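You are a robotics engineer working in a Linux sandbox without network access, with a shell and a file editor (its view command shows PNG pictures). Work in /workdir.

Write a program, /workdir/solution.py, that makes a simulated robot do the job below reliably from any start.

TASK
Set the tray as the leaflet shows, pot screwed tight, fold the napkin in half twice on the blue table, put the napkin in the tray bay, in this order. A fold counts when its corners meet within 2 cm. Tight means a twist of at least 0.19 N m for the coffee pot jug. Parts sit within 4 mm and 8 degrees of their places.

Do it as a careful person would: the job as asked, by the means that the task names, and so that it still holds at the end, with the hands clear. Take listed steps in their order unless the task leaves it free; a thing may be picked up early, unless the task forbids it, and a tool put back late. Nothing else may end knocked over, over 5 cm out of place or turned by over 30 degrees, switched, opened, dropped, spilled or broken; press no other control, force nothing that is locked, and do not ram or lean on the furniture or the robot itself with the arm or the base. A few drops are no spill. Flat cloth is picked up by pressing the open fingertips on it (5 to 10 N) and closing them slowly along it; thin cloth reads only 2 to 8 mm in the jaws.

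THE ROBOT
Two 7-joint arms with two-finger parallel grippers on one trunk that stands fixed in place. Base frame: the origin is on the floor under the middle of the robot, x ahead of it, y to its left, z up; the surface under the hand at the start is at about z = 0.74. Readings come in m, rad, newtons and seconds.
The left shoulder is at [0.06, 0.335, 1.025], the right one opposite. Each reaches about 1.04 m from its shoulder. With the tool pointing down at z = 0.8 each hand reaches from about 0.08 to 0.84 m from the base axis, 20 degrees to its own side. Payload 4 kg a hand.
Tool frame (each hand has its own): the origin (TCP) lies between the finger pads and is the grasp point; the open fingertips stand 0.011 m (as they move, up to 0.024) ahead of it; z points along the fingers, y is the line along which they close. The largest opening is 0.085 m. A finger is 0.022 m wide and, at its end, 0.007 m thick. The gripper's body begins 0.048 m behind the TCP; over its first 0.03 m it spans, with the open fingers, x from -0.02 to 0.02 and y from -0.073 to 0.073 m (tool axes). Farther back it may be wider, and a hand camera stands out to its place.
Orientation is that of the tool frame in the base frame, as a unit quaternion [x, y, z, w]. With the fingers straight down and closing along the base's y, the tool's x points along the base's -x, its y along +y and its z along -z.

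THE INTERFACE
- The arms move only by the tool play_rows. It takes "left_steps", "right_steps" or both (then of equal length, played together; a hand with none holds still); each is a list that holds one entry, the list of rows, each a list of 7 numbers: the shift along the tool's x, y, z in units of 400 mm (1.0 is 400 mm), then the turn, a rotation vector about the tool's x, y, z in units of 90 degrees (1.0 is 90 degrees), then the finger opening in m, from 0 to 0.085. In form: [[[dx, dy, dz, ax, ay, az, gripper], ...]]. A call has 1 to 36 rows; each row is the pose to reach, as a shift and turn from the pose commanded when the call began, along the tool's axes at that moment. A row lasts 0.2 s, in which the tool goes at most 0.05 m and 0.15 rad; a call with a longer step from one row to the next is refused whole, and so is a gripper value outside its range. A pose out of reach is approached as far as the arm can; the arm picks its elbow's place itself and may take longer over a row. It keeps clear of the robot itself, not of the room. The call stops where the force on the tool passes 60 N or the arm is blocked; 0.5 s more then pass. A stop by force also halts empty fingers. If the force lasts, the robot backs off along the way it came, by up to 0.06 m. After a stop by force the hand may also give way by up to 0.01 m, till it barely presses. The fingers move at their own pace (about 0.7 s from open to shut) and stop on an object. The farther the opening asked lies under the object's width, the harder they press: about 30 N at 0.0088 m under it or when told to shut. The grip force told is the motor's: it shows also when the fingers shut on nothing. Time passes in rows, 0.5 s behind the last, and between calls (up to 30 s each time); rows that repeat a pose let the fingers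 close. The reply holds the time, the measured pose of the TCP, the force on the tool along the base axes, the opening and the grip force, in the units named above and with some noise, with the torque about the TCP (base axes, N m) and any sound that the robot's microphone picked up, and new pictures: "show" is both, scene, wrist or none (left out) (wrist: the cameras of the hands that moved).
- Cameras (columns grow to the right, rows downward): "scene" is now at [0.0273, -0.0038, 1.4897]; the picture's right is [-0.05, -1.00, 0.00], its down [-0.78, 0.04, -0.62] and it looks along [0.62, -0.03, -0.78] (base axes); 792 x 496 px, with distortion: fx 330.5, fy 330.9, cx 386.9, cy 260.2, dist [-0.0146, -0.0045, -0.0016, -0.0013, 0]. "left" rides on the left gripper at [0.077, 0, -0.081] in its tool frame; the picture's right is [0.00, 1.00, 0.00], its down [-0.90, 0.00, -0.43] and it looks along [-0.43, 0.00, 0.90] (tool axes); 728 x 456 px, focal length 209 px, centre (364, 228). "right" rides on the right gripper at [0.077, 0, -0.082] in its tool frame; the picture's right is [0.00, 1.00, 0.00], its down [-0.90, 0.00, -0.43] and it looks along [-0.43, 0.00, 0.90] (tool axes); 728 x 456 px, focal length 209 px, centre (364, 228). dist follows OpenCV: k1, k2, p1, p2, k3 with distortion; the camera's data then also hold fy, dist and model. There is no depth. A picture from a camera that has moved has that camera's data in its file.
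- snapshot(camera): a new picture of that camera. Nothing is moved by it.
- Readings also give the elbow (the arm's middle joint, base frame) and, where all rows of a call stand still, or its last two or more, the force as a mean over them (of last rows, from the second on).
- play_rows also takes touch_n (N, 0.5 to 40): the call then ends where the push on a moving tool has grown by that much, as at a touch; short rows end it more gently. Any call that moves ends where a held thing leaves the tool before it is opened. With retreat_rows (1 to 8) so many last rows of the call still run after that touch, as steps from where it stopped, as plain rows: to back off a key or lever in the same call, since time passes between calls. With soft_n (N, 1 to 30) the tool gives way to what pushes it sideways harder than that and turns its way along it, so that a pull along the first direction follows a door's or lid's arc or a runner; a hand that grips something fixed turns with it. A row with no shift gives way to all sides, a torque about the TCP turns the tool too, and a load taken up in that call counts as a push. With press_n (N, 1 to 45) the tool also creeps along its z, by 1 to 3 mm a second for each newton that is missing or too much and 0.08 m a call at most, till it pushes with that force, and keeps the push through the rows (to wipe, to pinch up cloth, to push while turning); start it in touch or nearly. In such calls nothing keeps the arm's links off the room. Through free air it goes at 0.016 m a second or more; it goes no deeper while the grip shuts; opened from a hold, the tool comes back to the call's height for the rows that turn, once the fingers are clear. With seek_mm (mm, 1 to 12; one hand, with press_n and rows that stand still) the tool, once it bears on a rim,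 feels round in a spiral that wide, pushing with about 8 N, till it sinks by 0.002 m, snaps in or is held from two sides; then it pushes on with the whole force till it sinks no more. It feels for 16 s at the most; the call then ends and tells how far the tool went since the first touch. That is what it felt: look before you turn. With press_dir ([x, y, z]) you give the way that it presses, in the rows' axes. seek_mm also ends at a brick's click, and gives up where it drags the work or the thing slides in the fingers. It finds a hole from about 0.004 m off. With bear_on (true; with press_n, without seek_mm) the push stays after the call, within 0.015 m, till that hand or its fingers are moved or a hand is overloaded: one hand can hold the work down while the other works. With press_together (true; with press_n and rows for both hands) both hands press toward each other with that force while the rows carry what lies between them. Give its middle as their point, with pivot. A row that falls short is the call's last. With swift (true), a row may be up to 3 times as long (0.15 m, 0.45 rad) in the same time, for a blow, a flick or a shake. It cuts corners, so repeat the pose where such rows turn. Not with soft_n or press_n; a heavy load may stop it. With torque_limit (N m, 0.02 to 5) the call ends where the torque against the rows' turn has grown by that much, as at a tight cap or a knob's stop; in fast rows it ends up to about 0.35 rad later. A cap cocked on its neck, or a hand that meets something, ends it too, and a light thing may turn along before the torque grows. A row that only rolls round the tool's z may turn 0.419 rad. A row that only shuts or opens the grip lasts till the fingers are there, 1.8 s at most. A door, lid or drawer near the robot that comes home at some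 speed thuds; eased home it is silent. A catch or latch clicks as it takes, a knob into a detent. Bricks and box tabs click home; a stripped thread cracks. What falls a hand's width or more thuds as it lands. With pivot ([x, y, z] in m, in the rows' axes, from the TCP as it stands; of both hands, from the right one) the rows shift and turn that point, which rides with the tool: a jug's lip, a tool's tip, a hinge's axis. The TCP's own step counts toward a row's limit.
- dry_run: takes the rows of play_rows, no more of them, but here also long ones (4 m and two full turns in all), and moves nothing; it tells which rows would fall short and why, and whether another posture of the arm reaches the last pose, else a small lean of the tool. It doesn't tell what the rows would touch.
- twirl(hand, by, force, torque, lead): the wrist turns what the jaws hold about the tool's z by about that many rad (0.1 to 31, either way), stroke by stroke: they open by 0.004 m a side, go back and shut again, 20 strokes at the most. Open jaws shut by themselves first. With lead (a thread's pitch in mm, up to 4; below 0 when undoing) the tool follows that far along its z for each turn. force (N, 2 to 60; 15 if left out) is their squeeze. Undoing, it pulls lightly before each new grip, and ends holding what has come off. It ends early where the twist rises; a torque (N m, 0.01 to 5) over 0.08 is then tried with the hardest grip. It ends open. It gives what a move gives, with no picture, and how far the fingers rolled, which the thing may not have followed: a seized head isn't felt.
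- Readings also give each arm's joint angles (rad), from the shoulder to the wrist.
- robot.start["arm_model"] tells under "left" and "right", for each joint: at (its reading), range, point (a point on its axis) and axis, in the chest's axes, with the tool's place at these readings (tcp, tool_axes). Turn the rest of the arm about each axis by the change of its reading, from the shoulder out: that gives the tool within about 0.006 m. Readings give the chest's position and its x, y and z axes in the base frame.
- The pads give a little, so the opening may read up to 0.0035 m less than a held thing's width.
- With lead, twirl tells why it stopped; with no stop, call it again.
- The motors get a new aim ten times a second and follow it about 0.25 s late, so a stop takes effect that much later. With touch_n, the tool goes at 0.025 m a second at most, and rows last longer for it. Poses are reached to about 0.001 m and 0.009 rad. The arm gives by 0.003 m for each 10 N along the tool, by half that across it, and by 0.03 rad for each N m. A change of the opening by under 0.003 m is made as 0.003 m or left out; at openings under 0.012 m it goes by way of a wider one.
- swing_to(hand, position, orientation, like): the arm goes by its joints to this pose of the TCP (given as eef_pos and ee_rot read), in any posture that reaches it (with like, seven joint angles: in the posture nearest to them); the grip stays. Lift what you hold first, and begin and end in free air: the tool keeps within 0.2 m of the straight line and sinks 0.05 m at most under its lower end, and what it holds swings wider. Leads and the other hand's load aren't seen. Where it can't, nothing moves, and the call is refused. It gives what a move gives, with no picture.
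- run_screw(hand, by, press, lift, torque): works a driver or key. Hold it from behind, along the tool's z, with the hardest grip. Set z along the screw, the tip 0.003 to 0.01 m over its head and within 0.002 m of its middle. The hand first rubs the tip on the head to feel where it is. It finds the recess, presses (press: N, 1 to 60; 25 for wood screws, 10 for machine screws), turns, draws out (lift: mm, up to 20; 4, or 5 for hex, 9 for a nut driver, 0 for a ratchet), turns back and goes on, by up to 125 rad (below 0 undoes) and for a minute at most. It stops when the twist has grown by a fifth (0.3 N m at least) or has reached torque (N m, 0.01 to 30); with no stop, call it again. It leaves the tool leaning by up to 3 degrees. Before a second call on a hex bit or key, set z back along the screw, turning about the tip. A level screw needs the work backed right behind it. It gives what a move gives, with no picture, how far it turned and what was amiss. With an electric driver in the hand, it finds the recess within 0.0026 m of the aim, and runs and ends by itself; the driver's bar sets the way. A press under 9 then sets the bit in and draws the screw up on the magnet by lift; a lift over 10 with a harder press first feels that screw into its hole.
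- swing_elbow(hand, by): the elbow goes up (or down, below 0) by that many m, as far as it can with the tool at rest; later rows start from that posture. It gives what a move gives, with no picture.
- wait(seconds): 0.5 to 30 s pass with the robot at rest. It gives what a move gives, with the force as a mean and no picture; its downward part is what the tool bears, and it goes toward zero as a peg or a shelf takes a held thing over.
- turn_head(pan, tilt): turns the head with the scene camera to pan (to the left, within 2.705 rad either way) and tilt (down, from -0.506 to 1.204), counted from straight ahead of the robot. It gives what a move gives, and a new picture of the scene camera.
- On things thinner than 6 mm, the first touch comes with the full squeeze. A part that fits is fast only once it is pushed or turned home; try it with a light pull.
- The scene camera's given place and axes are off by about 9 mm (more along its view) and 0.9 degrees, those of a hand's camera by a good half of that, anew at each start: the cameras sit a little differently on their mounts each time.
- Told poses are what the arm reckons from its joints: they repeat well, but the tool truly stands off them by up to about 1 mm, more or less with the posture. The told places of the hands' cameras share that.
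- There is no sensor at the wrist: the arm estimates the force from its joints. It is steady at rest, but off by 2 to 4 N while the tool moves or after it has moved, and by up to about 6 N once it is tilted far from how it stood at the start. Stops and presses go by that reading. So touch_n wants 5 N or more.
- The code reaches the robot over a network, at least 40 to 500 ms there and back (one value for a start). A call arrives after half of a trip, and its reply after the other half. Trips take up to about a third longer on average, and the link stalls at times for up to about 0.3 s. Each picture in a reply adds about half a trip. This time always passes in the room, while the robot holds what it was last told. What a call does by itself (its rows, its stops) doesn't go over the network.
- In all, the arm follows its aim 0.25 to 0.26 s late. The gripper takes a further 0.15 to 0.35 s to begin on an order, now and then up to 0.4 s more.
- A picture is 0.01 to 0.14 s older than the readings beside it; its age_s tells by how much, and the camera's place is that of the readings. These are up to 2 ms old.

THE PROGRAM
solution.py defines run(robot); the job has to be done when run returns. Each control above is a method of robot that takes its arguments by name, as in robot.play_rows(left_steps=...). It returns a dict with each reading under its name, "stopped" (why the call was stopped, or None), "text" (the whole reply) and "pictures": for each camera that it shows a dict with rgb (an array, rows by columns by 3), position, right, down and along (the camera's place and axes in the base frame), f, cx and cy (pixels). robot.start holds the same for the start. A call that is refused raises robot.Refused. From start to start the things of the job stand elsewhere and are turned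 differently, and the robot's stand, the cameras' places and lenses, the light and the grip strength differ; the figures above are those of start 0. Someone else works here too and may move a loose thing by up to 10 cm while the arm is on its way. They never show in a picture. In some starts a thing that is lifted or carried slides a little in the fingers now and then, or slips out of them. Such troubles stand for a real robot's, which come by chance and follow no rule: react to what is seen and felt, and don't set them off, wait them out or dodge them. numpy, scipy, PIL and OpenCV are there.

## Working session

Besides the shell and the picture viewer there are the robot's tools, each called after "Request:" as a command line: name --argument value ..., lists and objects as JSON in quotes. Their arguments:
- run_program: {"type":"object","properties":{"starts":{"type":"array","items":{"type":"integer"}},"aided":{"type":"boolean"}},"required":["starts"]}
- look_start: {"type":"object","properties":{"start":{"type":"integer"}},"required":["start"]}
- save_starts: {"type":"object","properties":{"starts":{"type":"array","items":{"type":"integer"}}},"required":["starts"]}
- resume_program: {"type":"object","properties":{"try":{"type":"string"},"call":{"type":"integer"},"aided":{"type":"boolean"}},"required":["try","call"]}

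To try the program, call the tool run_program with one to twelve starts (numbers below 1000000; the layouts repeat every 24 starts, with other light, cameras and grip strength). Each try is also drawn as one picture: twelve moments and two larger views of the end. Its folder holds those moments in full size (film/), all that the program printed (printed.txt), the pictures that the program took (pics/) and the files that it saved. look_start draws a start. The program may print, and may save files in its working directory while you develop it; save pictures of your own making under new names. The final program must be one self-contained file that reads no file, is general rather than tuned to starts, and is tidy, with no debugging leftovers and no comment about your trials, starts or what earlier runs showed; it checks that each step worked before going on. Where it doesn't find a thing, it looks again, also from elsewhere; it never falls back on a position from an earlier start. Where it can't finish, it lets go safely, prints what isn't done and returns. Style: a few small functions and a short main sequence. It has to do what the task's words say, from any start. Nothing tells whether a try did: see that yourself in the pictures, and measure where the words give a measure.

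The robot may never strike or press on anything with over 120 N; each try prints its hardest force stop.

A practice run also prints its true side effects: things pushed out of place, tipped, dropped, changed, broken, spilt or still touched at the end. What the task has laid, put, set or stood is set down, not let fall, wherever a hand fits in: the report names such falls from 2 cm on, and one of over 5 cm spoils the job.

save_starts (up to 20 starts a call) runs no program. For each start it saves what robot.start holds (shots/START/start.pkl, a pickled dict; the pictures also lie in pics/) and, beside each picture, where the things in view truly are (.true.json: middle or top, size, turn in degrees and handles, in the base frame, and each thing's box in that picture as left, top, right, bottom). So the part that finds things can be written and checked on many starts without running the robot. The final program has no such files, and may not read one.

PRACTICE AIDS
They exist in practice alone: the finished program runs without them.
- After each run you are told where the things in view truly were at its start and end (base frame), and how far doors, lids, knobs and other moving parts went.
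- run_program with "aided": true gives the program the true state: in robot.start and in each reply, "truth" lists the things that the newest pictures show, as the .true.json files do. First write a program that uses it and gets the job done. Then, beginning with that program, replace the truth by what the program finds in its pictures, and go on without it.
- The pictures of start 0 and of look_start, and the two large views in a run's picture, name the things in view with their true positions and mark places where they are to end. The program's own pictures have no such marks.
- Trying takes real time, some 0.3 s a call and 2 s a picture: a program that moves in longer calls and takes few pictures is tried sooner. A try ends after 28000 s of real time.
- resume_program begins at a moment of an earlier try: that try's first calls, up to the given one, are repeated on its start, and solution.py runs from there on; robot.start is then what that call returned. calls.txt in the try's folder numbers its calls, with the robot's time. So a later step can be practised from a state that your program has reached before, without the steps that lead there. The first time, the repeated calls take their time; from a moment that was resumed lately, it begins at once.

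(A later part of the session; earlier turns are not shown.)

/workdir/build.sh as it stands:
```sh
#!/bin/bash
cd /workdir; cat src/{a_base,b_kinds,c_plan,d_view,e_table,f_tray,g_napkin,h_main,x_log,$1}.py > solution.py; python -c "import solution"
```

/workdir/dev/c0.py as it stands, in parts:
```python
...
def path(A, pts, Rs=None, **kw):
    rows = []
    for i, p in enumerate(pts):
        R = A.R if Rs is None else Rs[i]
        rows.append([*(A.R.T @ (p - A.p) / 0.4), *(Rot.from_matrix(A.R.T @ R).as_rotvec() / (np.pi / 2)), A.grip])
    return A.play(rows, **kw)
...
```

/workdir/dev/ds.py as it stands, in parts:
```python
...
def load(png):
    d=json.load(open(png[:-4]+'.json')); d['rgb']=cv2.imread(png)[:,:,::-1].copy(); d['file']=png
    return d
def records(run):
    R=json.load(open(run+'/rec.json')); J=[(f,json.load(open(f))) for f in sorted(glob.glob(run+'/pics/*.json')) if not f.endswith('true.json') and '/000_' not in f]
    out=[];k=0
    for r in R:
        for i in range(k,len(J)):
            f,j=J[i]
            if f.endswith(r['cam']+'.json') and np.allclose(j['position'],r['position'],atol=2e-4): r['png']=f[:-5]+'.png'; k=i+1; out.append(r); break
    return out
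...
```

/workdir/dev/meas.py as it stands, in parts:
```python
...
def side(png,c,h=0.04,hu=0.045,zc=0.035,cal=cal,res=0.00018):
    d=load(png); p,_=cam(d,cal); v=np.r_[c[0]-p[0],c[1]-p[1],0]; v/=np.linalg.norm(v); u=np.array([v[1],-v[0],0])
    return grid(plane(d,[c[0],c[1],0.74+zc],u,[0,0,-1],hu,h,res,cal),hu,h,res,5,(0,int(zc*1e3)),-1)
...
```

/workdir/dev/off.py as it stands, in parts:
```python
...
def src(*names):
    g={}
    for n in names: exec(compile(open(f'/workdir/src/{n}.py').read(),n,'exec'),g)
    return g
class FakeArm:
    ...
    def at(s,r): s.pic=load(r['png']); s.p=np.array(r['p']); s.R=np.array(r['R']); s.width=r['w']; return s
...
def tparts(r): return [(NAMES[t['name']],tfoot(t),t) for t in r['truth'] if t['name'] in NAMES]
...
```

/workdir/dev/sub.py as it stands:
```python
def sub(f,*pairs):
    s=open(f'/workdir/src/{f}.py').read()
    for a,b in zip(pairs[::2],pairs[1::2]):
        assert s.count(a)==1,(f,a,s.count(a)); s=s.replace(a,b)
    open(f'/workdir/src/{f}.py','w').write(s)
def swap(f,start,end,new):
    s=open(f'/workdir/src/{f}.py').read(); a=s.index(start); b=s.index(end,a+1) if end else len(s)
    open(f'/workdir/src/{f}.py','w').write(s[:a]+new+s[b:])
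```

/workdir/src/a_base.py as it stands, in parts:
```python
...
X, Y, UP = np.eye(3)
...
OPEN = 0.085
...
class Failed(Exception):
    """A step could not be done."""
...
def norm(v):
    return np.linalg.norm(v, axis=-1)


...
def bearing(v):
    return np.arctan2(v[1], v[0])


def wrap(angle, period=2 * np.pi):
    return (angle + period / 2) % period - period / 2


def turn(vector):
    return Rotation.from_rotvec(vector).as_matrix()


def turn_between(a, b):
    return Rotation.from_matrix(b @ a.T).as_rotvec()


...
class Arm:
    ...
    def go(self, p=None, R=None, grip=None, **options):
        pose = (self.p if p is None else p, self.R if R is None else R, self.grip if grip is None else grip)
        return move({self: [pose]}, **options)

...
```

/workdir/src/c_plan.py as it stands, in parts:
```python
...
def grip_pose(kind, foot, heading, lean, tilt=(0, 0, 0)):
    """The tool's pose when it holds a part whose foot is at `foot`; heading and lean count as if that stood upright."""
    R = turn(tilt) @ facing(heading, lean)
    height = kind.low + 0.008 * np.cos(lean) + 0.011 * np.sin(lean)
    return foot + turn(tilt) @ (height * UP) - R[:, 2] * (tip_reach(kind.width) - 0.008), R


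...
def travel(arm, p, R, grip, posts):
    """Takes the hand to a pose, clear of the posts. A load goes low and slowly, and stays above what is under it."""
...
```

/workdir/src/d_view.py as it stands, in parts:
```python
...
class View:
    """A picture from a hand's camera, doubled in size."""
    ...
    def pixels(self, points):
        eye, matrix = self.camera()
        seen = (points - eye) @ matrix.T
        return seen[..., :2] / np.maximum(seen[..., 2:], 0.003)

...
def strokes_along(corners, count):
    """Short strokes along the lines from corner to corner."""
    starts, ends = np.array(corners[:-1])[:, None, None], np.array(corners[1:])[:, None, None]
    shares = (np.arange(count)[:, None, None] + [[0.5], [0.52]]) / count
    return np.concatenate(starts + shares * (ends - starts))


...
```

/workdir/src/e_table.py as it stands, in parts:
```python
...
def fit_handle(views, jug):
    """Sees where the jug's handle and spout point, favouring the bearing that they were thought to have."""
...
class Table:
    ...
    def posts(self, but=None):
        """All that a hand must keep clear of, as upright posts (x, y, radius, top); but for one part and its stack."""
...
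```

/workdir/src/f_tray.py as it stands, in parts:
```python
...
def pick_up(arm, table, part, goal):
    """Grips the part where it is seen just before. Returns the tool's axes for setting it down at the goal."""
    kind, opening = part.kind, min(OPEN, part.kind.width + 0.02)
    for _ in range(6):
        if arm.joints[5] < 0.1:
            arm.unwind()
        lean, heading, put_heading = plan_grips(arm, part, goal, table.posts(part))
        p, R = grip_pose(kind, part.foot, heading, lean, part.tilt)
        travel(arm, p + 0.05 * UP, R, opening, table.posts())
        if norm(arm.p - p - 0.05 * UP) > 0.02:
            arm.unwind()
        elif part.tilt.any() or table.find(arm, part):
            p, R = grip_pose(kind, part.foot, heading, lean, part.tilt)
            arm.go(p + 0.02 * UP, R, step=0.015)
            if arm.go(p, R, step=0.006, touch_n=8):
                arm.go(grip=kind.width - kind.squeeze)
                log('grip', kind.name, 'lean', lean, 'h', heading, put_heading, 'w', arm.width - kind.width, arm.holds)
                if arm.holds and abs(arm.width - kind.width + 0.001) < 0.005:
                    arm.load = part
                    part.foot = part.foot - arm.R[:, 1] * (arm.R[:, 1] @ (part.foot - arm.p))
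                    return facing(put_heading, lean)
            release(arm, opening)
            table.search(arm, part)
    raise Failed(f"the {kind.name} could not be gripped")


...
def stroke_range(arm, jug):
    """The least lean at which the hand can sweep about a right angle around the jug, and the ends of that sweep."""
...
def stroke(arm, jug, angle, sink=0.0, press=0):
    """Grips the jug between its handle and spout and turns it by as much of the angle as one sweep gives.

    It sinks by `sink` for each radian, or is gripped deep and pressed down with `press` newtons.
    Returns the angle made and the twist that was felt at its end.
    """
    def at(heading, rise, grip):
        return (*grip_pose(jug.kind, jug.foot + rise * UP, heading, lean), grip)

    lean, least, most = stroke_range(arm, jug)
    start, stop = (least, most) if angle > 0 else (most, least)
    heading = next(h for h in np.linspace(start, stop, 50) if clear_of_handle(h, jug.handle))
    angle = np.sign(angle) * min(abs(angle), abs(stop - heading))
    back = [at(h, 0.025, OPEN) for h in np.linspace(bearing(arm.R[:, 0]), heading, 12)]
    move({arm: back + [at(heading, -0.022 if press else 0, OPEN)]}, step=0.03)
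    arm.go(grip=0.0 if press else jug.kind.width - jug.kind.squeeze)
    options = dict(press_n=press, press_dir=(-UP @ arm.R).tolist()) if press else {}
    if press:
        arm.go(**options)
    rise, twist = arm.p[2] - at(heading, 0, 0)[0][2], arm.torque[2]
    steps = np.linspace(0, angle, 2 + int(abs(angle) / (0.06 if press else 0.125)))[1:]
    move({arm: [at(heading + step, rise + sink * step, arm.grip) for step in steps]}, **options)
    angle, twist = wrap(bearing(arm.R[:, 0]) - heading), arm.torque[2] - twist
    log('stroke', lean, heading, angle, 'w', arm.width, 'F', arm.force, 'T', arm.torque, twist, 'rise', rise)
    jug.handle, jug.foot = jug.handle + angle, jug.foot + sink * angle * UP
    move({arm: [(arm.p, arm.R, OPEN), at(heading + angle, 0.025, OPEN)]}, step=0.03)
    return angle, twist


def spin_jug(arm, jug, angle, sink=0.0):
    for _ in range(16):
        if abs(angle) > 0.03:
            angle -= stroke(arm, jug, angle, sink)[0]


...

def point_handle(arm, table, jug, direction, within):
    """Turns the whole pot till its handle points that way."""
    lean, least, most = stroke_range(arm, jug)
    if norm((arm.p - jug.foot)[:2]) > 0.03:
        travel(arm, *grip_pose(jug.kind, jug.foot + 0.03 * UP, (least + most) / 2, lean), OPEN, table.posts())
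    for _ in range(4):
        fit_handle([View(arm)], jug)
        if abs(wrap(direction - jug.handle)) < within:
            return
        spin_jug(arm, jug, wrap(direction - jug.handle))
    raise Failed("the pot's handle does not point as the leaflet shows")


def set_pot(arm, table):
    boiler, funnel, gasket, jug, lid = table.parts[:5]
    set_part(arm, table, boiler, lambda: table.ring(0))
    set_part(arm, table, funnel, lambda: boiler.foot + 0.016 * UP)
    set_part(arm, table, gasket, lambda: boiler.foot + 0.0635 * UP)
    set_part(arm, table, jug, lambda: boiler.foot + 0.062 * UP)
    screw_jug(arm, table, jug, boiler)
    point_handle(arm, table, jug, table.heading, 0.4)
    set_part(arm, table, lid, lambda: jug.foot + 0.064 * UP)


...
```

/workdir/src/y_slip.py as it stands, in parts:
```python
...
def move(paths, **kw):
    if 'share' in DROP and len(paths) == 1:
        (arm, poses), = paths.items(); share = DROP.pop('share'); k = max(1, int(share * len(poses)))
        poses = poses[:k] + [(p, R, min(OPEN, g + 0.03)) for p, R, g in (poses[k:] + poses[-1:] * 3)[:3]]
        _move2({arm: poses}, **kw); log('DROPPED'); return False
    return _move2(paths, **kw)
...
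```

```bash
cd /workdir; for d in runs/049_* runs/046_*; do grep -h "  handle" $d/log.txt | tail -1; done; python - <<'E'
import json,glob,pickle
s=pickle.load(open('shots/0/start.pkl','rb')); print(s['arm_model']['right']['range'])
for d in sorted(glob.glob('runs/049_*')):
    r=json.load(open(d+'/rec.json')); k=[i for i,x in enumerate(r) if x['tag']=='point_handle']; print(d,k,len(r), len(glob.glob(d+'/pics/*.png')))
E
ls runs/049_start1030/pics | head -8; sed -n 1,40p dev/ds.py; sed -n 1,40p dev/off.py
```

```text
379   handle 0.1722 -90.2 -90.73 [-90.0]
452   handle 0.2386 -89.76 -90.99 [-92.0]
457   handle 0.1891 -90.18 -92.06 [-92.0]
407   handle 0.2541 -90 -89.95 [-91.0]
432   handle 0.3328 -90.35 -88.4 [-90.0]
482   handle 0.1641 -89.46 -91.47 [-92.0]
376   handle 0.1345 -89.89 -87.29 [-88.0]
441   handle 0.1673 -90.25 -90.64 [-84.0]
436   handle 0.2137 -90.14 -89.85 [-90.0]
391   handle 0.2364 -89.85 -92.73 [-92.0]
394   handle 0.3403 -90.4 -86.64 [-89.0]
449   handle 0.3543 -89.81 -86.51 [-86.0]
220   handle 0.3344 -7.417 -6.483 [-7.0]
376   handle 0.1987 -89.91 -88.26 [-88.0]
421   handle 0.2755 -90.52 -92.46 [-92.0]
423   handle 0.2958 -90.1 -86.81 [-87.0]
[[-3.05433, 3.05433], [-2.19911, 2.19911], [-3.05433, 3.05433], [0.03491, 2.53073], [-3.05433, 3.05433], [-2.04204, 2.04204], [-3.05433, 3.05433]]
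runs/049_start1010 [26, 27, 43, 44, 45] 54 57
runs/049_start1011 [28, 29, 46, 47, 48] 57 60
runs/049_start1012 [26, 27, 44, 45, 46] 55 58
runs/049_start1017 [28, 44, 45, 46] 57 60
runs/049_start1024 [26, 42, 43] 52 55
runs/049_start1026 [27, 28, 44, 45, 46] 57 60
runs/049_start1029 [26, 42, 43, 44] 53 56
runs/049_start1030 [27, 28, 48, 49] 60 63
000_left.json
000_left.png
000_right.json
000_right.png
000_scene.json
000_scene.png
005_left.json
005_left.png
"""dataset: recorded snapshots with truth"""
import json,glob,cv2,numpy as np,os
def load(png):
    d=json.load(open(png[:-4]+'.json')); d['rgb']=cv2.imread(png)[:,:,::-1].copy(); d['file']=png
    return d
def records(run):
    R=json.load(open(run+'/rec.json')); J=[(f,json.load(open(f))) for f in sorted(glob.glob(run+'/pics/*.json')) if not f.endswith('true.json') and '/000_' not in f]
    out=[];k=0
    for r in R:
        for i in range(k,len(J)):
            f,j=J[i]
            if f.endswith(r['cam']+'.json') and np.allclose(j['position'],r['position'],atol=2e-4): r['png']=f[:-5]+'.png'; k=i+1; out.append(r); break
    return out
RUNS=sorted(glob.glob('runs/03[89]_start*')+glob.glob('runs/040_start*'))
if __name__=='__main__':
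    for r in RUNS: R=records(r); print(r,len(R),len(json.load(open(r+'/rec.json'))))
    print(open(R[0]['png'][:-4]+'.json').read()); print(R[0]['truth'][0]); print([ (r['tag'],r['png'][-13:-10]) for r in R])
"""offline harness: runs src code on recorded pictures"""
import sys,pickle; sys.path.insert(0,'/workdir/dev')
from ds import *; from mont import mont
def src(*names):
    g={}
    for n in names: exec(compile(open(f'/workdir/src/{n}.py').read(),n,'exec'),g)
    return g
class FakeArm:
    def __init__(s,name): s.name=name; s.shift,s.twist=np.zeros((2,3)); s.robot=s; s.side=1 if name=='left' else -1
    def snapshot(s,camera): return {'pictures':{camera:s.pic}}
    def at(s,r): s.pic=load(r['png']); s.p=np.array(r['p']); s.R=np.array(r['R']); s.width=r['w']; return s
NAMES={'coffee pot boiler':'boiler','coffee funnel':'funnel','filter gasket':'gasket','coffee pot jug':'jug','coffee pot lid':'pot lid','blue sugar bowl':'sugar bowl','sugar bowl lid':'bowl lid','demitasse':'cup'}
def tfoot(t):
    p=np.array(t['centre'])-[0,0,t['size'][2]/2]; a=np.radians(t['yaw'])
    return p-0.010*np.array([np.cos(a),np.sin(a),0]) if 'jug' in t['name'] else p
def tparts(r): return [(NAMES[t['name']],tfoot(t),t) for t in r['truth'] if t['name'] in NAMES]
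def arms(run):
    A={n:FakeArm(n) for n in('left','right')}
    f=run+'/cal.pkl'
    if os.path.exists(f):
        for n,m in pickle.load(open(f,'rb')).items(): A[n].shift,A[n].twist=m
    return A
def mm(x,d=0): return '['+' '.join(f'{v*1e3:.{d}f}' for v in np.ravel(x))+']'
```

```bash
cd /workdir; rm -f v/m.png; cat > dev/h1.py <<'E'
from off import *
g=src('a_base','b_kinds','c_plan','d_view','e_table'); g['log']=lambda *a:None; g['LAST']={'truth':[]}; globals().update(g)
tiles=[]
for run in sorted(glob.glob('/workdir/runs/049_*')):
    r=[x for x in records(run) if x['tag']=='point_handle'][-1]
    a=FakeArm('right').at(r); a.shift,a.twist=map(np.array,r['cal']); v=View(a)
    _,foot,t=[p for p in tparts(r) if p[0]=='jug'][0]; im=v.rgb.copy()
    sides = np.r_[strokes_along([(-35.5, 8.5, 70), (-46, 0, 70)], 6), strokes_along([(39, 5, 60), (60, 5, 60)], 8)]
    P=v.pixels(foot+np.r_[sides,sides*[1,-1,1]][:,0]/1000@turn(np.radians(t['yaw'])*UP).T)
    for p in P: cv2.circle(im,tuple(np.int32(p)),2,(0,255,0),-1)
    c=np.int32(v.pixels(foot+0.06*UP)); x0=max(0,c[0]-250); y0=max(0,min(760-400,c[1]-200)); tiles.append(im[y0:y0+400,x0:x0+500,::-1])
cv2.imwrite('/workdir/v/m.png',np.vstack([np.hstack(tiles[i:i+3]) for i in (0,3)]+[np.hstack(tiles[6:]+[0*tiles[0]])]))
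E
python dev/h1.py
```

```text
(no output)
```

View /workdir/v/m.png

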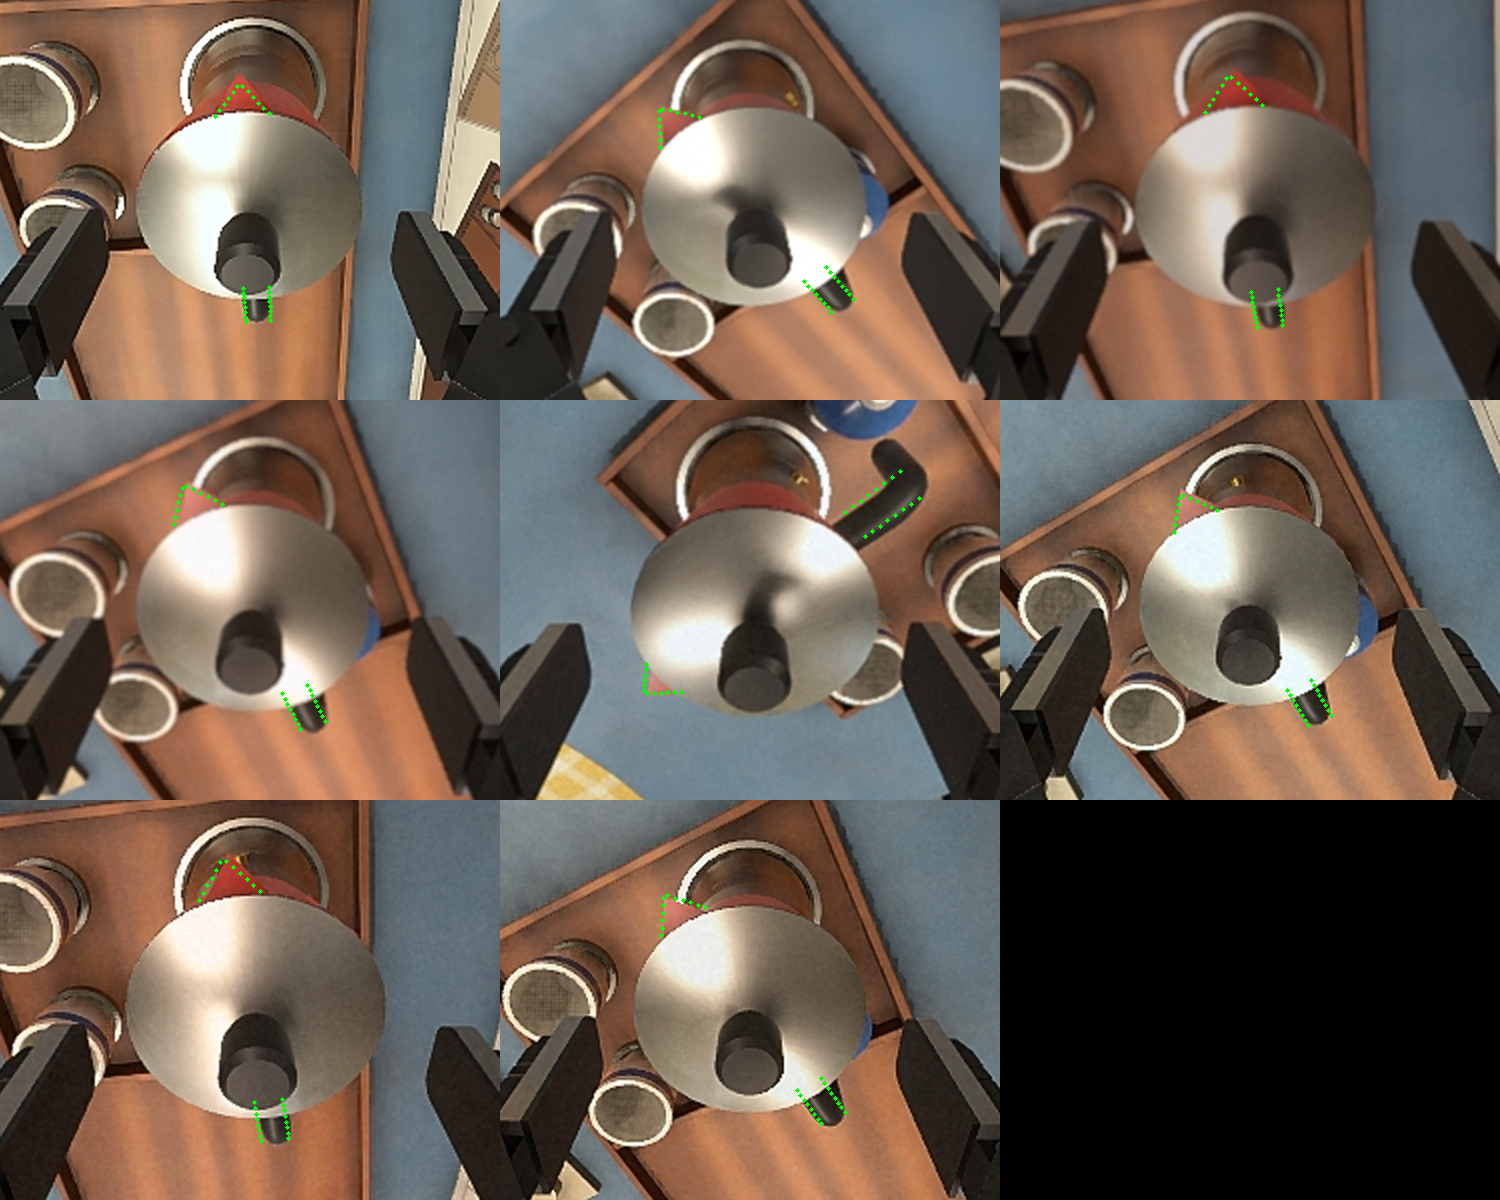

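```bash
cd /workdir; python - <<'E'
import sys; sys.path.insert(0,'dev')
from sub import *
swap('f_tray','def point_handle','def set_pot','''def point_handle(arm, table, jug, direction, within):
    """Turns the whole pot till its handle points that way, looking at it from that side."""
    lean, least, most = stroke_range(arm, jug)
    lookout = grip_pose(jug.kind, jug.foot + 0.03 * UP, np.clip(direction, least, most), lean)
    if norm((arm.p - jug.foot)[:2]) > 0.03:
        travel(arm, *lookout, OPEN, table.posts())
    for _ in range(5):
        arm.go(*lookout)
        fit_handle([View(arm)], jug)
        if abs(wrap(direction - jug.handle)) < within:
            return
        spin_jug(arm, jug, wrap(direction - jug.handle))
    raise Failed("the pot's handle does not point as the leaflet shows")


''')
sub('f_tray','''    back = [at(h, 0.025, OPEN) for h in np.linspace(bearing(arm.R[:, 0]), heading, 12)]
    move({arm: back + [at(heading, -0.022 if press else 0, OPEN)]}, step=0.03)
''','''    move({arm: [at(heading, 0.025, OPEN), at(heading, -0.022 if press else 0, OPEN)]}, step=0.03)
''','''    move({arm: [(arm.p, arm.R, OPEN), at(heading + angle, 0.025, OPEN)]}, step=0.03)
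''','''    arm.go(grip=OPEN)
    arm.go(*at(heading + angle, 0.025, OPEN), step=0.03)
''','''        if norm(arm.p - p - 0.05 * UP) > 0.02:
''','''        if norm(arm.p - p - 0.05 * UP) + 0.1 * norm(turn_between(arm.R, R)) > 0.02:
''')
E
cat >> src/y_slip.py <<'E'
def screw_jug(arm, table, jug, boiler): stroke(arm, jug, -0.3); stroke(arm, jug, -0.3, press=18)
E
./build.sh y_slip
```

```text
(no output)
```

Request:
run_program --starts '[1032,1033,1037,1038,1039,1040,1043,1044]' --aided true

```text
start 1032: the program ran to its end; ended at 1326 s after 775 calls; force stops 0; side effects: none; picture: runs/050_start1032/film.png
truly, at the start (base frame, m): coffee pot boiler middle [0.812, 0.027, 0.772], turned -70.0 degrees; coffee funnel middle [0.53, -0.155, 0.779], turned -90.0 degrees; filter gasket middle [0.53, -0.225, 0.762], turned -90.0 degrees; coffee pot lid middle [0.706, 0.012, 0.757], turned -91.0 degrees; demitasse middle [0.522, -0.329, 0.762], turned 122.0 degrees; demitasse middle [0.596, -0.519, 0.762], turned -87.0 degrees; blue sugar bowl middle [0.537, 0.089, 0.758], turned -120.0 degrees; sugar bowl lid middle [0.626, 0.066, 0.755], turned -86.0 degrees; coffee pot jug middle [0.532, -0.05, 0.775], turned 90.0 degrees; napkin middle [0.713, 0.273, 0.74], its own corners [[0.57, 0.443, 0.741], [0.545, 0.141, 0.741], [0.847, 0.11, 0.741], [0.872, 0.411, 0.742]], 100% lying open; blue table top [0.815, 0.0, 0.74], turned -90.0 degrees; tray bay top [0.72, -0.332, 0.745], turned -90.0 degrees; funnel rest middle [0.53, -0.19, 0.759], turned -90.0 degrees; coffee tray middle [0.72, -0.25, 0.75], turned -90.0 degrees
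truly, at the end (base frame, m): coffee pot boiler middle [0.778, -0.092, 0.778], turned -22.0 degrees; coffee funnel middle [0.791, -0.156, 0.778], turned 175.0 degrees; filter gasket middle [0.692, -0.048, 0.76], turned -51.0 degrees; coffee pot lid middle [0.688, 0.034, 0.757], turned -100.0 degrees; demitasse middle [0.66, -0.101, 0.773], turned 127.0 degrees; demitasse middle [0.659, -0.182, 0.773], turned -117.0 degrees; blue sugar bowl middle [0.786, -0.192, 0.777], turned 94.0 degrees; sugar bowl lid middle [0.626, 0.066, 0.755], turned -86.0 degrees; coffee pot jug middle [0.744, 0.0, 0.771], turned -41.0 degrees; napkin middle [0.713, 0.273, 0.74], its own corners [[0.57, 0.443, 0.741], [0.545, 0.141, 0.741], [0.847, 0.11, 0.741], [0.872, 0.411, 0.742]], 100% lying open; blue table top [0.815, 0.0, 0.74], turned -90.0 degrees; tray bay top [0.727, -0.313, 0.745], turned -90.0 degrees; funnel rest middle [0.53, -0.191, 0.759], turned -90.0 degrees; coffee tray middle [0.727, -0.231, 0.75], turned -90.0 degrees
boiler (0/0) ok|funnel D(10/62)(24/62)(27/62)(26/62)(23/62)(36/62)(31/62) FAIL l could not be gripped|gasket D(9/0)(8/0)(61/60)(10/12) FAIL et is not in its place|jug D(0/0)(40/40)(84/84) FAIL t it cannot be gripped|sugar bowl D(14/10) FAIL wl is not in its place|cup D(0/0) FAIL up is not in its place|cup D(0/0) FAIL up is not in its place|

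start 1033: the program ran to its end; ended at 611 s after 275 calls; force stops 0; side effects: none; picture: runs/050_start1033/film.png
truly, at the start (base frame, m): coffee pot boiler middle [0.785, 0.073, 0.772], turned -69.0 degrees; coffee funnel middle [0.477, -0.16, 0.779], turned -94.0 degrees; filter gasket middle [0.472, -0.23, 0.762], turned -94.0 degrees; coffee pot lid middle [0.684, 0.039, 0.757], turned -86.0 degrees; demitasse middle [0.499, -0.344, 0.762], turned -148.0 degrees; demitasse middle [0.492, -0.431, 0.762], turned 122.0 degrees; blue sugar bowl middle [0.485, 0.039, 0.758], turned -88.0 degrees; sugar bowl lid middle [0.588, 0.067, 0.755], turned 145.0 degrees; coffee pot jug middle [0.481, -0.056, 0.775], turned 4.0 degrees; napkin middle [0.599, 0.327, 0.74], its own corners [[0.413, 0.447, 0.741], [0.477, 0.152, 0.741], [0.775, 0.211, 0.741], [0.711, 0.506, 0.742]], 100% lying open; blue table top [0.765, 0.0, 0.74], turned -90.0 degrees; tray bay top [0.67, -0.332, 0.745], turned -90.0 degrees; funnel rest middle [0.474, -0.195, 0.759], turned -94.0 degrees; coffee tray middle [0.67, -0.25, 0.75], turned -90.0 degrees; coffee tray leaflet middle [0.907, -0.218, 0.873], turned -91.0 degrees
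truly, at the end (base frame, m): coffee pot boiler middle [0.723, -0.112, 0.778], turned -80.0 degrees; coffee pot lid middle [0.723, -0.112, 0.888], turned -169.0 degrees; demitasse middle [0.609, -0.101, 0.768], turned -119.0 degrees; demitasse middle [0.607, -0.182, 0.768], turned 170.0 degrees; blue sugar bowl middle [0.737, -0.187, 0.764], turned -19.0 degrees; sugar bowl lid middle [0.737, -0.186, 0.79], turned -174.0 degrees; coffee pot jug middle [0.713, -0.111, 0.842], turned 176.0 degrees; napkin middle [0.599, 0.327, 0.74], its own corners [[0.413, 0.447, 0.741], [0.477, 0.152, 0.741], [0.775, 0.211, 0.741], [0.711, 0.506, 0.742]], 100% lying open; blue table top [0.765, 0.0, 0.74], turned -90.0 degrees; tray bay top [0.67, -0.332, 0.745], turned -90.0 degrees; coffee tray middle [0.67, -0.25, 0.75], turned -90.0 degrees; funnel rest middle [0.474, -0.195, 0.759], turned -94.0 degrees; coffee tray leaflet middle [0.907, -0.218, 0.873], turned -91.0 degrees
boiler  ok|funnel D(62/62) ok|gasket D(0/0) ok|jug D(77/77)(73/74) ok|pot lid D(29/29) ok|sugar bowl D(0/6) ok|bowl lid D(0/0) ok|cup D(0/0) ok|cup D(0/0) ok|

start 1037: the program ran to its end; ended at 498 s after 239 calls; force stops 0; side effects: none; picture: runs/050_start1037/film.png
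truly, at the start (base frame, m): coffee pot boiler middle [0.7, -0.075, 0.772], turned -90.0 degrees; coffee funnel middle [0.425, -0.244, 0.779], turned -86.0 degrees; filter gasket middle [0.43, -0.314, 0.762], turned -86.0 degrees; coffee pot lid middle [0.603, -0.097, 0.757], turned -91.0 degrees; demitasse middle [0.455, -0.478, 0.762], turned -108.0 degrees; demitasse middle [0.472, -0.63, 0.762], turned 56.0 degrees; blue sugar bowl middle [0.847, -0.047, 0.758], turned 162.0 degrees; sugar bowl lid middle [0.548, -0.012, 0.755], turned -84.0 degrees; coffee pot jug middle [0.41, -0.106, 0.775], turned 100.0 degrees; napkin middle [0.571, 0.205, 0.74], its own corners [[0.374, 0.306, 0.741], [0.467, 0.019, 0.741], [0.758, 0.107, 0.741], [0.664, 0.394, 0.742]], 100% lying open; tray bay top [0.62, -0.432, 0.745], turned -90.0 degrees; funnel rest middle [0.427, -0.279, 0.759], turned -86.0 degrees; coffee tray middle [0.62, -0.35, 0.75], turned -90.0 degrees
truly, at the end (base frame, m): coffee pot boiler middle [0.673, -0.212, 0.778], turned -99.0 degrees; coffee pot lid middle [0.673, -0.213, 0.889], turned -61.0 degrees; demitasse middle [0.558, -0.202, 0.768], turned -85.0 degrees; demitasse middle [0.559, -0.282, 0.768], turned -99.0 degrees; blue sugar bowl middle [0.687, -0.286, 0.764], turned -65.0 degrees; sugar bowl lid middle [0.687, -0.287, 0.79], turned -35.0 degrees; coffee pot jug middle [0.677, -0.202, 0.843], turned 65.0 degrees; napkin middle [0.571, 0.205, 0.74], its own corners [[0.374, 0.306, 0.741], [0.467, 0.019, 0.741], [0.758, 0.107, 0.741], [0.664, 0.394, 0.742]], 100% lying open; blue table top [0.715, -0.1, 0.74], turned -90.0 degrees; tray bay top [0.62, -0.432, 0.745], turned -90.0 degrees; coffee tray middle [0.621, -0.35, 0.75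], turned -90.0 degrees; funnel rest middle [0.427, -0.279, 0.759], turned -86.0 degrees; coffee tray leaflet middle [0.889, -0.34, 0.873], turned -96.0 degrees
boiler  ok|funnel D(61/62) ok|gasket D(24/31) ok|jug  ok|pot lid D(7/7) ok|sugar bowl D(0/0) ok|bowl lid D(0/0) ok|cup D(72/73) ok|cup D(75/73) ok|

start 1038: the program ran to its end; ended at 688 s after 293 calls; force stops 0; side effects: none; picture: runs/050_start1038/film.png
truly, at the start (base frame, m): coffee pot boiler middle [0.769, -0.034, 0.772], turned 70.0 degrees; coffee funnel middle [0.68, 0.073, 0.765], turned -24.0 degrees; filter gasket middle [0.47, -0.267, 0.762], turned -86.0 degrees; coffee pot lid middle [0.658, -0.022, 0.757], turned -96.0 degrees; demitasse middle [0.497, -0.379, 0.762], turned 135.0 degrees; demitasse middle [0.53, -0.546, 0.762], turned 37.0 degrees; blue sugar bowl middle [0.449, 0.052, 0.758], turned -5.0 degrees; sugar bowl lid middle [0.572, 0.013, 0.755], turned 155.0 degrees; coffee pot jug middle [0.463, -0.073, 0.775], turned 90.0 degrees; napkin middle [0.624, 0.297, 0.74], its own corners [[0.495, 0.477, 0.741], [0.446, 0.179, 0.741], [0.745, 0.124, 0.741], [0.794, 0.422, 0.742]], 100% lying open; blue table top [0.765, -0.05, 0.74], turned -90.0 degrees; tray bay top [0.67, -0.382, 0.745], turned -90.0 degrees; funnel rest middle [0.468, -0.232, 0.759], turned -86.0 degrees; coffee tray middle [0.67, -0.3, 0.75], turned -90.0 degrees
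truly, at the end (base frame, m): coffee pot boiler middle [0.723, -0.162, 0.778], turned -10.0 degrees; coffee funnel middle [0.78, -0.043, 0.765], turned 108.0 degrees; coffee pot lid middle [0.722, -0.161, 0.889], turned -112.0 degrees; demitasse middle [0.608, -0.152, 0.768], turned 164.0 degrees; demitasse middle [0.608, -0.231, 0.768], turned 76.0 degrees; blue sugar bowl middle [0.735, -0.237, 0.764], turned 14.0 degrees; sugar bowl lid middle [0.735, -0.238, 0.79], turned -52.0 degrees; coffee pot jug middle [0.733, -0.162, 0.843], turned 0.0 degrees; napkin middle [0.624, 0.297, 0.74], its own corners [[0.495, 0.477, 0.741], [0.446, 0.179, 0.741], [0.745, 0.124, 0.741], [0.794, 0.422, 0.742]], 100% lying open; blue table top [0.765, -0.05, 0.74], turned -90.0 degrees; tray bay top [0.67, -0.382, 0.745], turned -90.0 degrees; coffee tray middle [0.67, -0.3, 0.75], turned -90.0 degrees; funnel rest middle [0.468, -0.232, 0.759], turned -86.0 degrees; coffee tray leaflet middle [0.942, -0.305, 0.873], turned -94.0 degrees
boiler D(24/24) ok|funnel D(165/180) FAIL t it cannot be gripped|gasket D(59/58)(9/0)(8/0)(16/18) ok|jug D(38/38) ok|pot lid D(0/0) ok|sugar bowl D(0/0) ok|bowl lid D(0/0) ok|cup D(0/0) ok|cup D(74/73) ok|

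start 1039: the program ran to its end; ended at 445 s after 211 calls; force stops 0; side effects: none; picture: runs/050_start1039/film.png
truly, at the start (base frame, m): coffee pot boiler middle [0.771, 0.101, 0.772], turned 6.0 degrees; coffee funnel middle [0.436, -0.121, 0.765], turned -21.0 degrees; filter gasket middle [0.486, -0.186, 0.762], turned -90.0 degrees; coffee pot lid middle [0.616, 0.077, 0.757], turned -95.0 degrees; demitasse middle [0.485, -0.318, 0.762], turned -1.0 degrees; demitasse middle [0.556, -0.485, 0.762], turned -76.0 degrees; blue sugar bowl middle [0.444, 0.143, 0.758], turned 109.0 degrees; sugar bowl lid middle [0.538, 0.146, 0.755], turned -93.0 degrees; coffee pot jug middle [0.495, 0.015, 0.775], turned 93.0 degrees; napkin middle [0.647, 0.371, 0.74], its own corners [[0.46, 0.49, 0.741], [0.526, 0.195, 0.741], [0.824, 0.256, 0.741], [0.758, 0.551, 0.742]], 100% lying open; blue table top [0.765, 0.05, 0.74], turned -90.0 degrees; tray bay top [0.67, -0.282, 0.745], turned -90.0 degrees; funnel rest middle [0.486, -0.151, 0.759], turned -90.0 degrees; coffee tray middle [0.67, -0.2, 0.75], turned -90.0 degrees
truly, at the end (base frame, m): coffee pot boiler middle [0.722, -0.062, 0.778], turned -4.0 degrees; coffee funnel middle [0.722, -0.062, 0.787], turned -24.0 degrees; coffee pot lid middle [0.722, -0.062, 0.888], turned -85.0 degrees; demitasse middle [0.533, -0.152, 0.765], turned 35.0 degrees; demitasse middle [0.609, -0.131, 0.768], turned 41.0 degrees; blue sugar bowl middle [0.635, -0.092, 0.764], turned -26.0 degrees; sugar bowl lid middle [0.538, 0.146, 0.755], turned -93.0 degrees; coffee pot jug middle [0.733, -0.062, 0.842], turned 0.0 degrees; napkin middle [0.647, 0.371, 0.74], its own corners [[0.46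, 0.49, 0.741], [0.526, 0.195, 0.741], [0.824, 0.256, 0.741], [0.758, 0.551, 0.742]], 100% lying open; blue table top [0.765, 0.05, 0.74], turned -90.0 degrees; tray bay top [0.67, -0.282, 0.745], turned -90.0 degrees; coffee tray middle [0.67, -0.2, 0.75], turned -90.0 degrees; funnel rest middle [0.486, -0.151, 0.759], turned -90.0 degrees; coffee tray leaflet middle [0.986, -0.077, 0.873], turned -85.0 degrees
boiler  ok|funnel D(0/0) ok|gasket D(34/35) ok|jug  ok|pot lid D(31/33) ok|sugar bowl D(129/172) FAIL t it cannot be gripped|cup (0/0)D(178/62) FAIL t it cannot be gripped|cup D(0/0) ok|

start 1040: the program ran to its end; ended at 520 s after 238 calls; force stops 0; side effects: none; picture: runs/050_start1040/film.png
truly, at the start (base frame, m): coffee pot boiler middle [0.826, 0.125, 0.772], turned 18.0 degrees; coffee funnel middle [0.487, -0.127, 0.779], turned -99.0 degrees; filter gasket middle [0.476, -0.196, 0.762], turned -99.0 degrees; coffee pot lid middle [0.698, 0.064, 0.757], turned -103.0 degrees; demitasse middle [0.464, -0.272, 0.762], turned -2.0 degrees; demitasse middle [0.592, -0.517, 0.762], turned 144.0 degrees; blue sugar bowl middle [0.482, 0.154, 0.758], turned -94.0 degrees; sugar bowl lid middle [0.577, 0.095, 0.755], turned -22.0 degrees; coffee pot jug middle [0.451, 0.01, 0.775], turned -115.0 degrees; napkin middle [0.634, 0.382, 0.74], its own corners [[0.453, 0.509, 0.741], [0.505, 0.212, 0.741], [0.805, 0.259, 0.741], [0.753, 0.557, 0.742]], 100% lying open; blue table top [0.765, 0.05, 0.74], turned -90.0 degrees; tray bay top [0.67, -0.282, 0.745], turned -90.0 degrees; funnel rest middle [0.482, -0.162, 0.759], turned -99.0 degrees; coffee tray middle [0.67, -0.2, 0.75], turned -90.0 degrees
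truly, at the end (base frame, m): coffee pot boiler middle [0.722, -0.061, 0.778], turned -55.0 degrees; coffee pot lid middle [0.722, -0.062, 0.888], turned -111.0 degrees; demitasse middle [0.61, -0.049, 0.77], turned 171.0 degrees; demitasse middle [0.607, -0.132, 0.768], turned -74.0 degrees; blue sugar bowl middle [0.582, -0.09, 0.769], turned -80.0 degrees; sugar bowl lid middle [0.577, 0.095, 0.755], turned -22.0 degrees; coffee pot jug middle [0.732, -0.061, 0.842], turned 0.0 degrees; napkin middle [0.634, 0.382, 0.74], its own corners [[0.453, 0.509, 0.741], [0.505, 0.212, 0.741], [0.805, 0.259, 0.741], [0.753, 0.557, 0.742]], 100% lying open; blue table top [0.765, 0.05, 0.74], turned -90.0 degrees; tray bay top [0.67, -0.282, 0.745], turned -90.0 degrees; coffee tray middle [0.67, -0.2, 0.75], turned -90.0 degrees; funnel rest middle [0.482, -0.162, 0.759], turned -99.0 degrees; coffee tray leaflet middle [0.971, -0.165, 0.873], turned -83.0 degrees
boiler D(27/27) ok|funnel D(78/77) ok|gasket D(14/8) ok|jug D(17/18) ok|pot lid D(0/3) ok|sugar bowl D(117/76) FAIL t it cannot be gripped|cup D(75/74) ok|cup D(0/0) ok|

start 1043: the program ran to its end; ended at 551 s after 249 calls; force stops 0; side effects: none; picture: runs/050_start1043/film.png
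truly, at the start (base frame, m): coffee pot boiler middle [0.747, 0.003, 0.772], turned -82.0 degrees; coffee funnel middle [0.465, 0.107, 0.765], turned -64.0 degrees; filter gasket middle [0.496, -0.275, 0.762], turned -99.0 degrees; coffee pot lid middle [0.65, -0.023, 0.757], turned -89.0 degrees; demitasse middle [0.493, -0.385, 0.762], turned -155.0 degrees; demitasse middle [0.529, -0.627, 0.762], turned -150.0 degrees; blue sugar bowl middle [0.475, 0.033, 0.758], turned -84.0 degrees; sugar bowl lid middle [0.57, 0.042, 0.755], turned -76.0 degrees; coffee pot jug middle [0.478, -0.08, 0.775], turned 94.0 degrees; napkin middle [0.677, 0.253, 0.74], its own corners [[0.517, 0.406, 0.741], [0.524, 0.104, 0.741], [0.827, 0.105, 0.741], [0.821, 0.407, 0.742]], 100% lying open; blue table top [0.765, -0.05, 0.74], turned -90.0 degrees; tray bay top [0.67, -0.382, 0.745], turned -90.0 degrees; funnel rest middle [0.501, -0.24, 0.759], turned -99.0 degrees; coffee tray middle [0.67, -0.3, 0.75], turned -90.0 degrees
truly, at the end (base frame, m): coffee pot boiler middle [0.723, -0.162, 0.778], turned -170.0 degrees; coffee funnel middle [0.723, -0.162, 0.787], turned -102.0 degrees; coffee pot lid middle [0.722, -0.161, 0.889], turned -157.0 degrees; demitasse middle [0.609, -0.151, 0.768], turned -60.0 degrees; demitasse middle [0.608, -0.232, 0.768], turned 178.0 degrees; blue sugar bowl middle [0.736, -0.237, 0.764], turned -38.0 degrees; sugar bowl lid middle [0.737, -0.237, 0.79], turned -127.0 degrees; coffee pot jug middle [0.733, -0.162, 0.843], turned 0.0 degrees; napkin middle [0.677, 0.253, 0.74], its own corners [[0.517, 0.406, 0.741], [0.524, 0.104, 0.741], [0.827, 0.105, 0.741], [0.821, 0.407, 0.742]], 100% lying open; blue table top [0.765, -0.05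, 0.74], turned -90.0 degrees; tray bay top [0.67, -0.382, 0.745], turned -90.0 degrees; coffee tray middle [0.67, -0.3, 0.75], turned -90.0 degrees; funnel rest middle [0.501, -0.24, 0.759], turned -99.0 degrees; coffee tray leaflet middle [1.003, -0.296, 0.873], turned -93.0 degrees
boiler D(22/23) ok|funnel  ok|gasket D(52/53) ok|jug D(15/15) ok|pot lid D(0/0) ok|sugar bowl D(0/0) ok|bowl lid D(19/19) ok|cup D(29/30) ok|cup D(73/74) ok|

start 1044: the program ran to its end; ended at 486 s after 245 calls; force stops 0; side effects: none; picture: runs/050_start1044/film.png
truly, at the start (base frame, m): coffee pot boiler middle [0.815, 0.069, 0.772], turned -1.0 degrees; coffee funnel middle [0.52, -0.163, 0.779], turned -87.0 degrees; filter gasket middle [0.524, -0.233, 0.762], turned -87.0 degrees; coffee pot lid middle [0.707, 0.031, 0.757], turned -93.0 degrees; demitasse middle [0.519, -0.374, 0.762], turned -121.0 degrees; demitasse middle [0.6, -0.577, 0.762], turned -132.0 degrees; blue sugar bowl middle [0.533, 0.074, 0.758], turned -75.0 degrees; sugar bowl lid middle [0.618, 0.026, 0.755], turned 121.0 degrees; coffee pot jug middle [0.522, -0.048, 0.775], turned 94.0 degrees; napkin middle [0.651, 0.292, 0.74], its own corners [[0.488, 0.442, 0.741], [0.501, 0.141, 0.741], [0.804, 0.147, 0.741], [0.792, 0.449, 0.742]], 100% lying open; blue table top [0.815, 0.0, 0.74], turned -90.0 degrees; tray bay top [0.72, -0.332, 0.745], turned -90.0 degrees; funnel rest middle [0.522, -0.198, 0.759], turned -87.0 degrees
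truly, at the end (base frame, m): coffee pot boiler middle [0.773, -0.112, 0.778], turned -13.0 degrees; coffee pot lid middle [0.773, -0.112, 0.888], turned -161.0 degrees; demitasse middle [0.658, -0.101, 0.768], turned -2.0 degrees; demitasse middle [0.658, -0.181, 0.768], turned 136.0 degrees; blue sugar bowl middle [0.786, -0.187, 0.764], turned -79.0 degrees; sugar bowl lid middle [0.787, -0.188, 0.79], turned 99.0 degrees; coffee pot jug middle [0.783, -0.112, 0.842], turned 0.0 degrees; napkin middle [0.651, 0.292, 0.74], its own corners [[0.488, 0.442, 0.741], [0.501, 0.141, 0.741], [0.804, 0.147, 0.741], [0.792, 0.449, 0.742]], 100% lying open; blue table top [0.815, 0.0, 0.74], turned -90.0 degrees; tray bay top [0.72, -0.332, 0.745], turned -90.0 degrees; coffee tray middle [0.72, -0.25, 0.75], turned -90.0 degrees; funnel rest middle [0.522, -0.199, 0.759], turned -87.0 degrees; coffee tray leaflet middle [1.05, -0.239, 0.873], turned -87.0 degrees
boiler  ok|funnel D(46/45) ok|gasket D(25/23) ok|jug  ok|pot lid D(31/31) ok|sugar bowl D(0/0) ok|bowl lid (0/0)D(0/0) ok|cup D(74/74) ok|cup D(73/73) ok|
```

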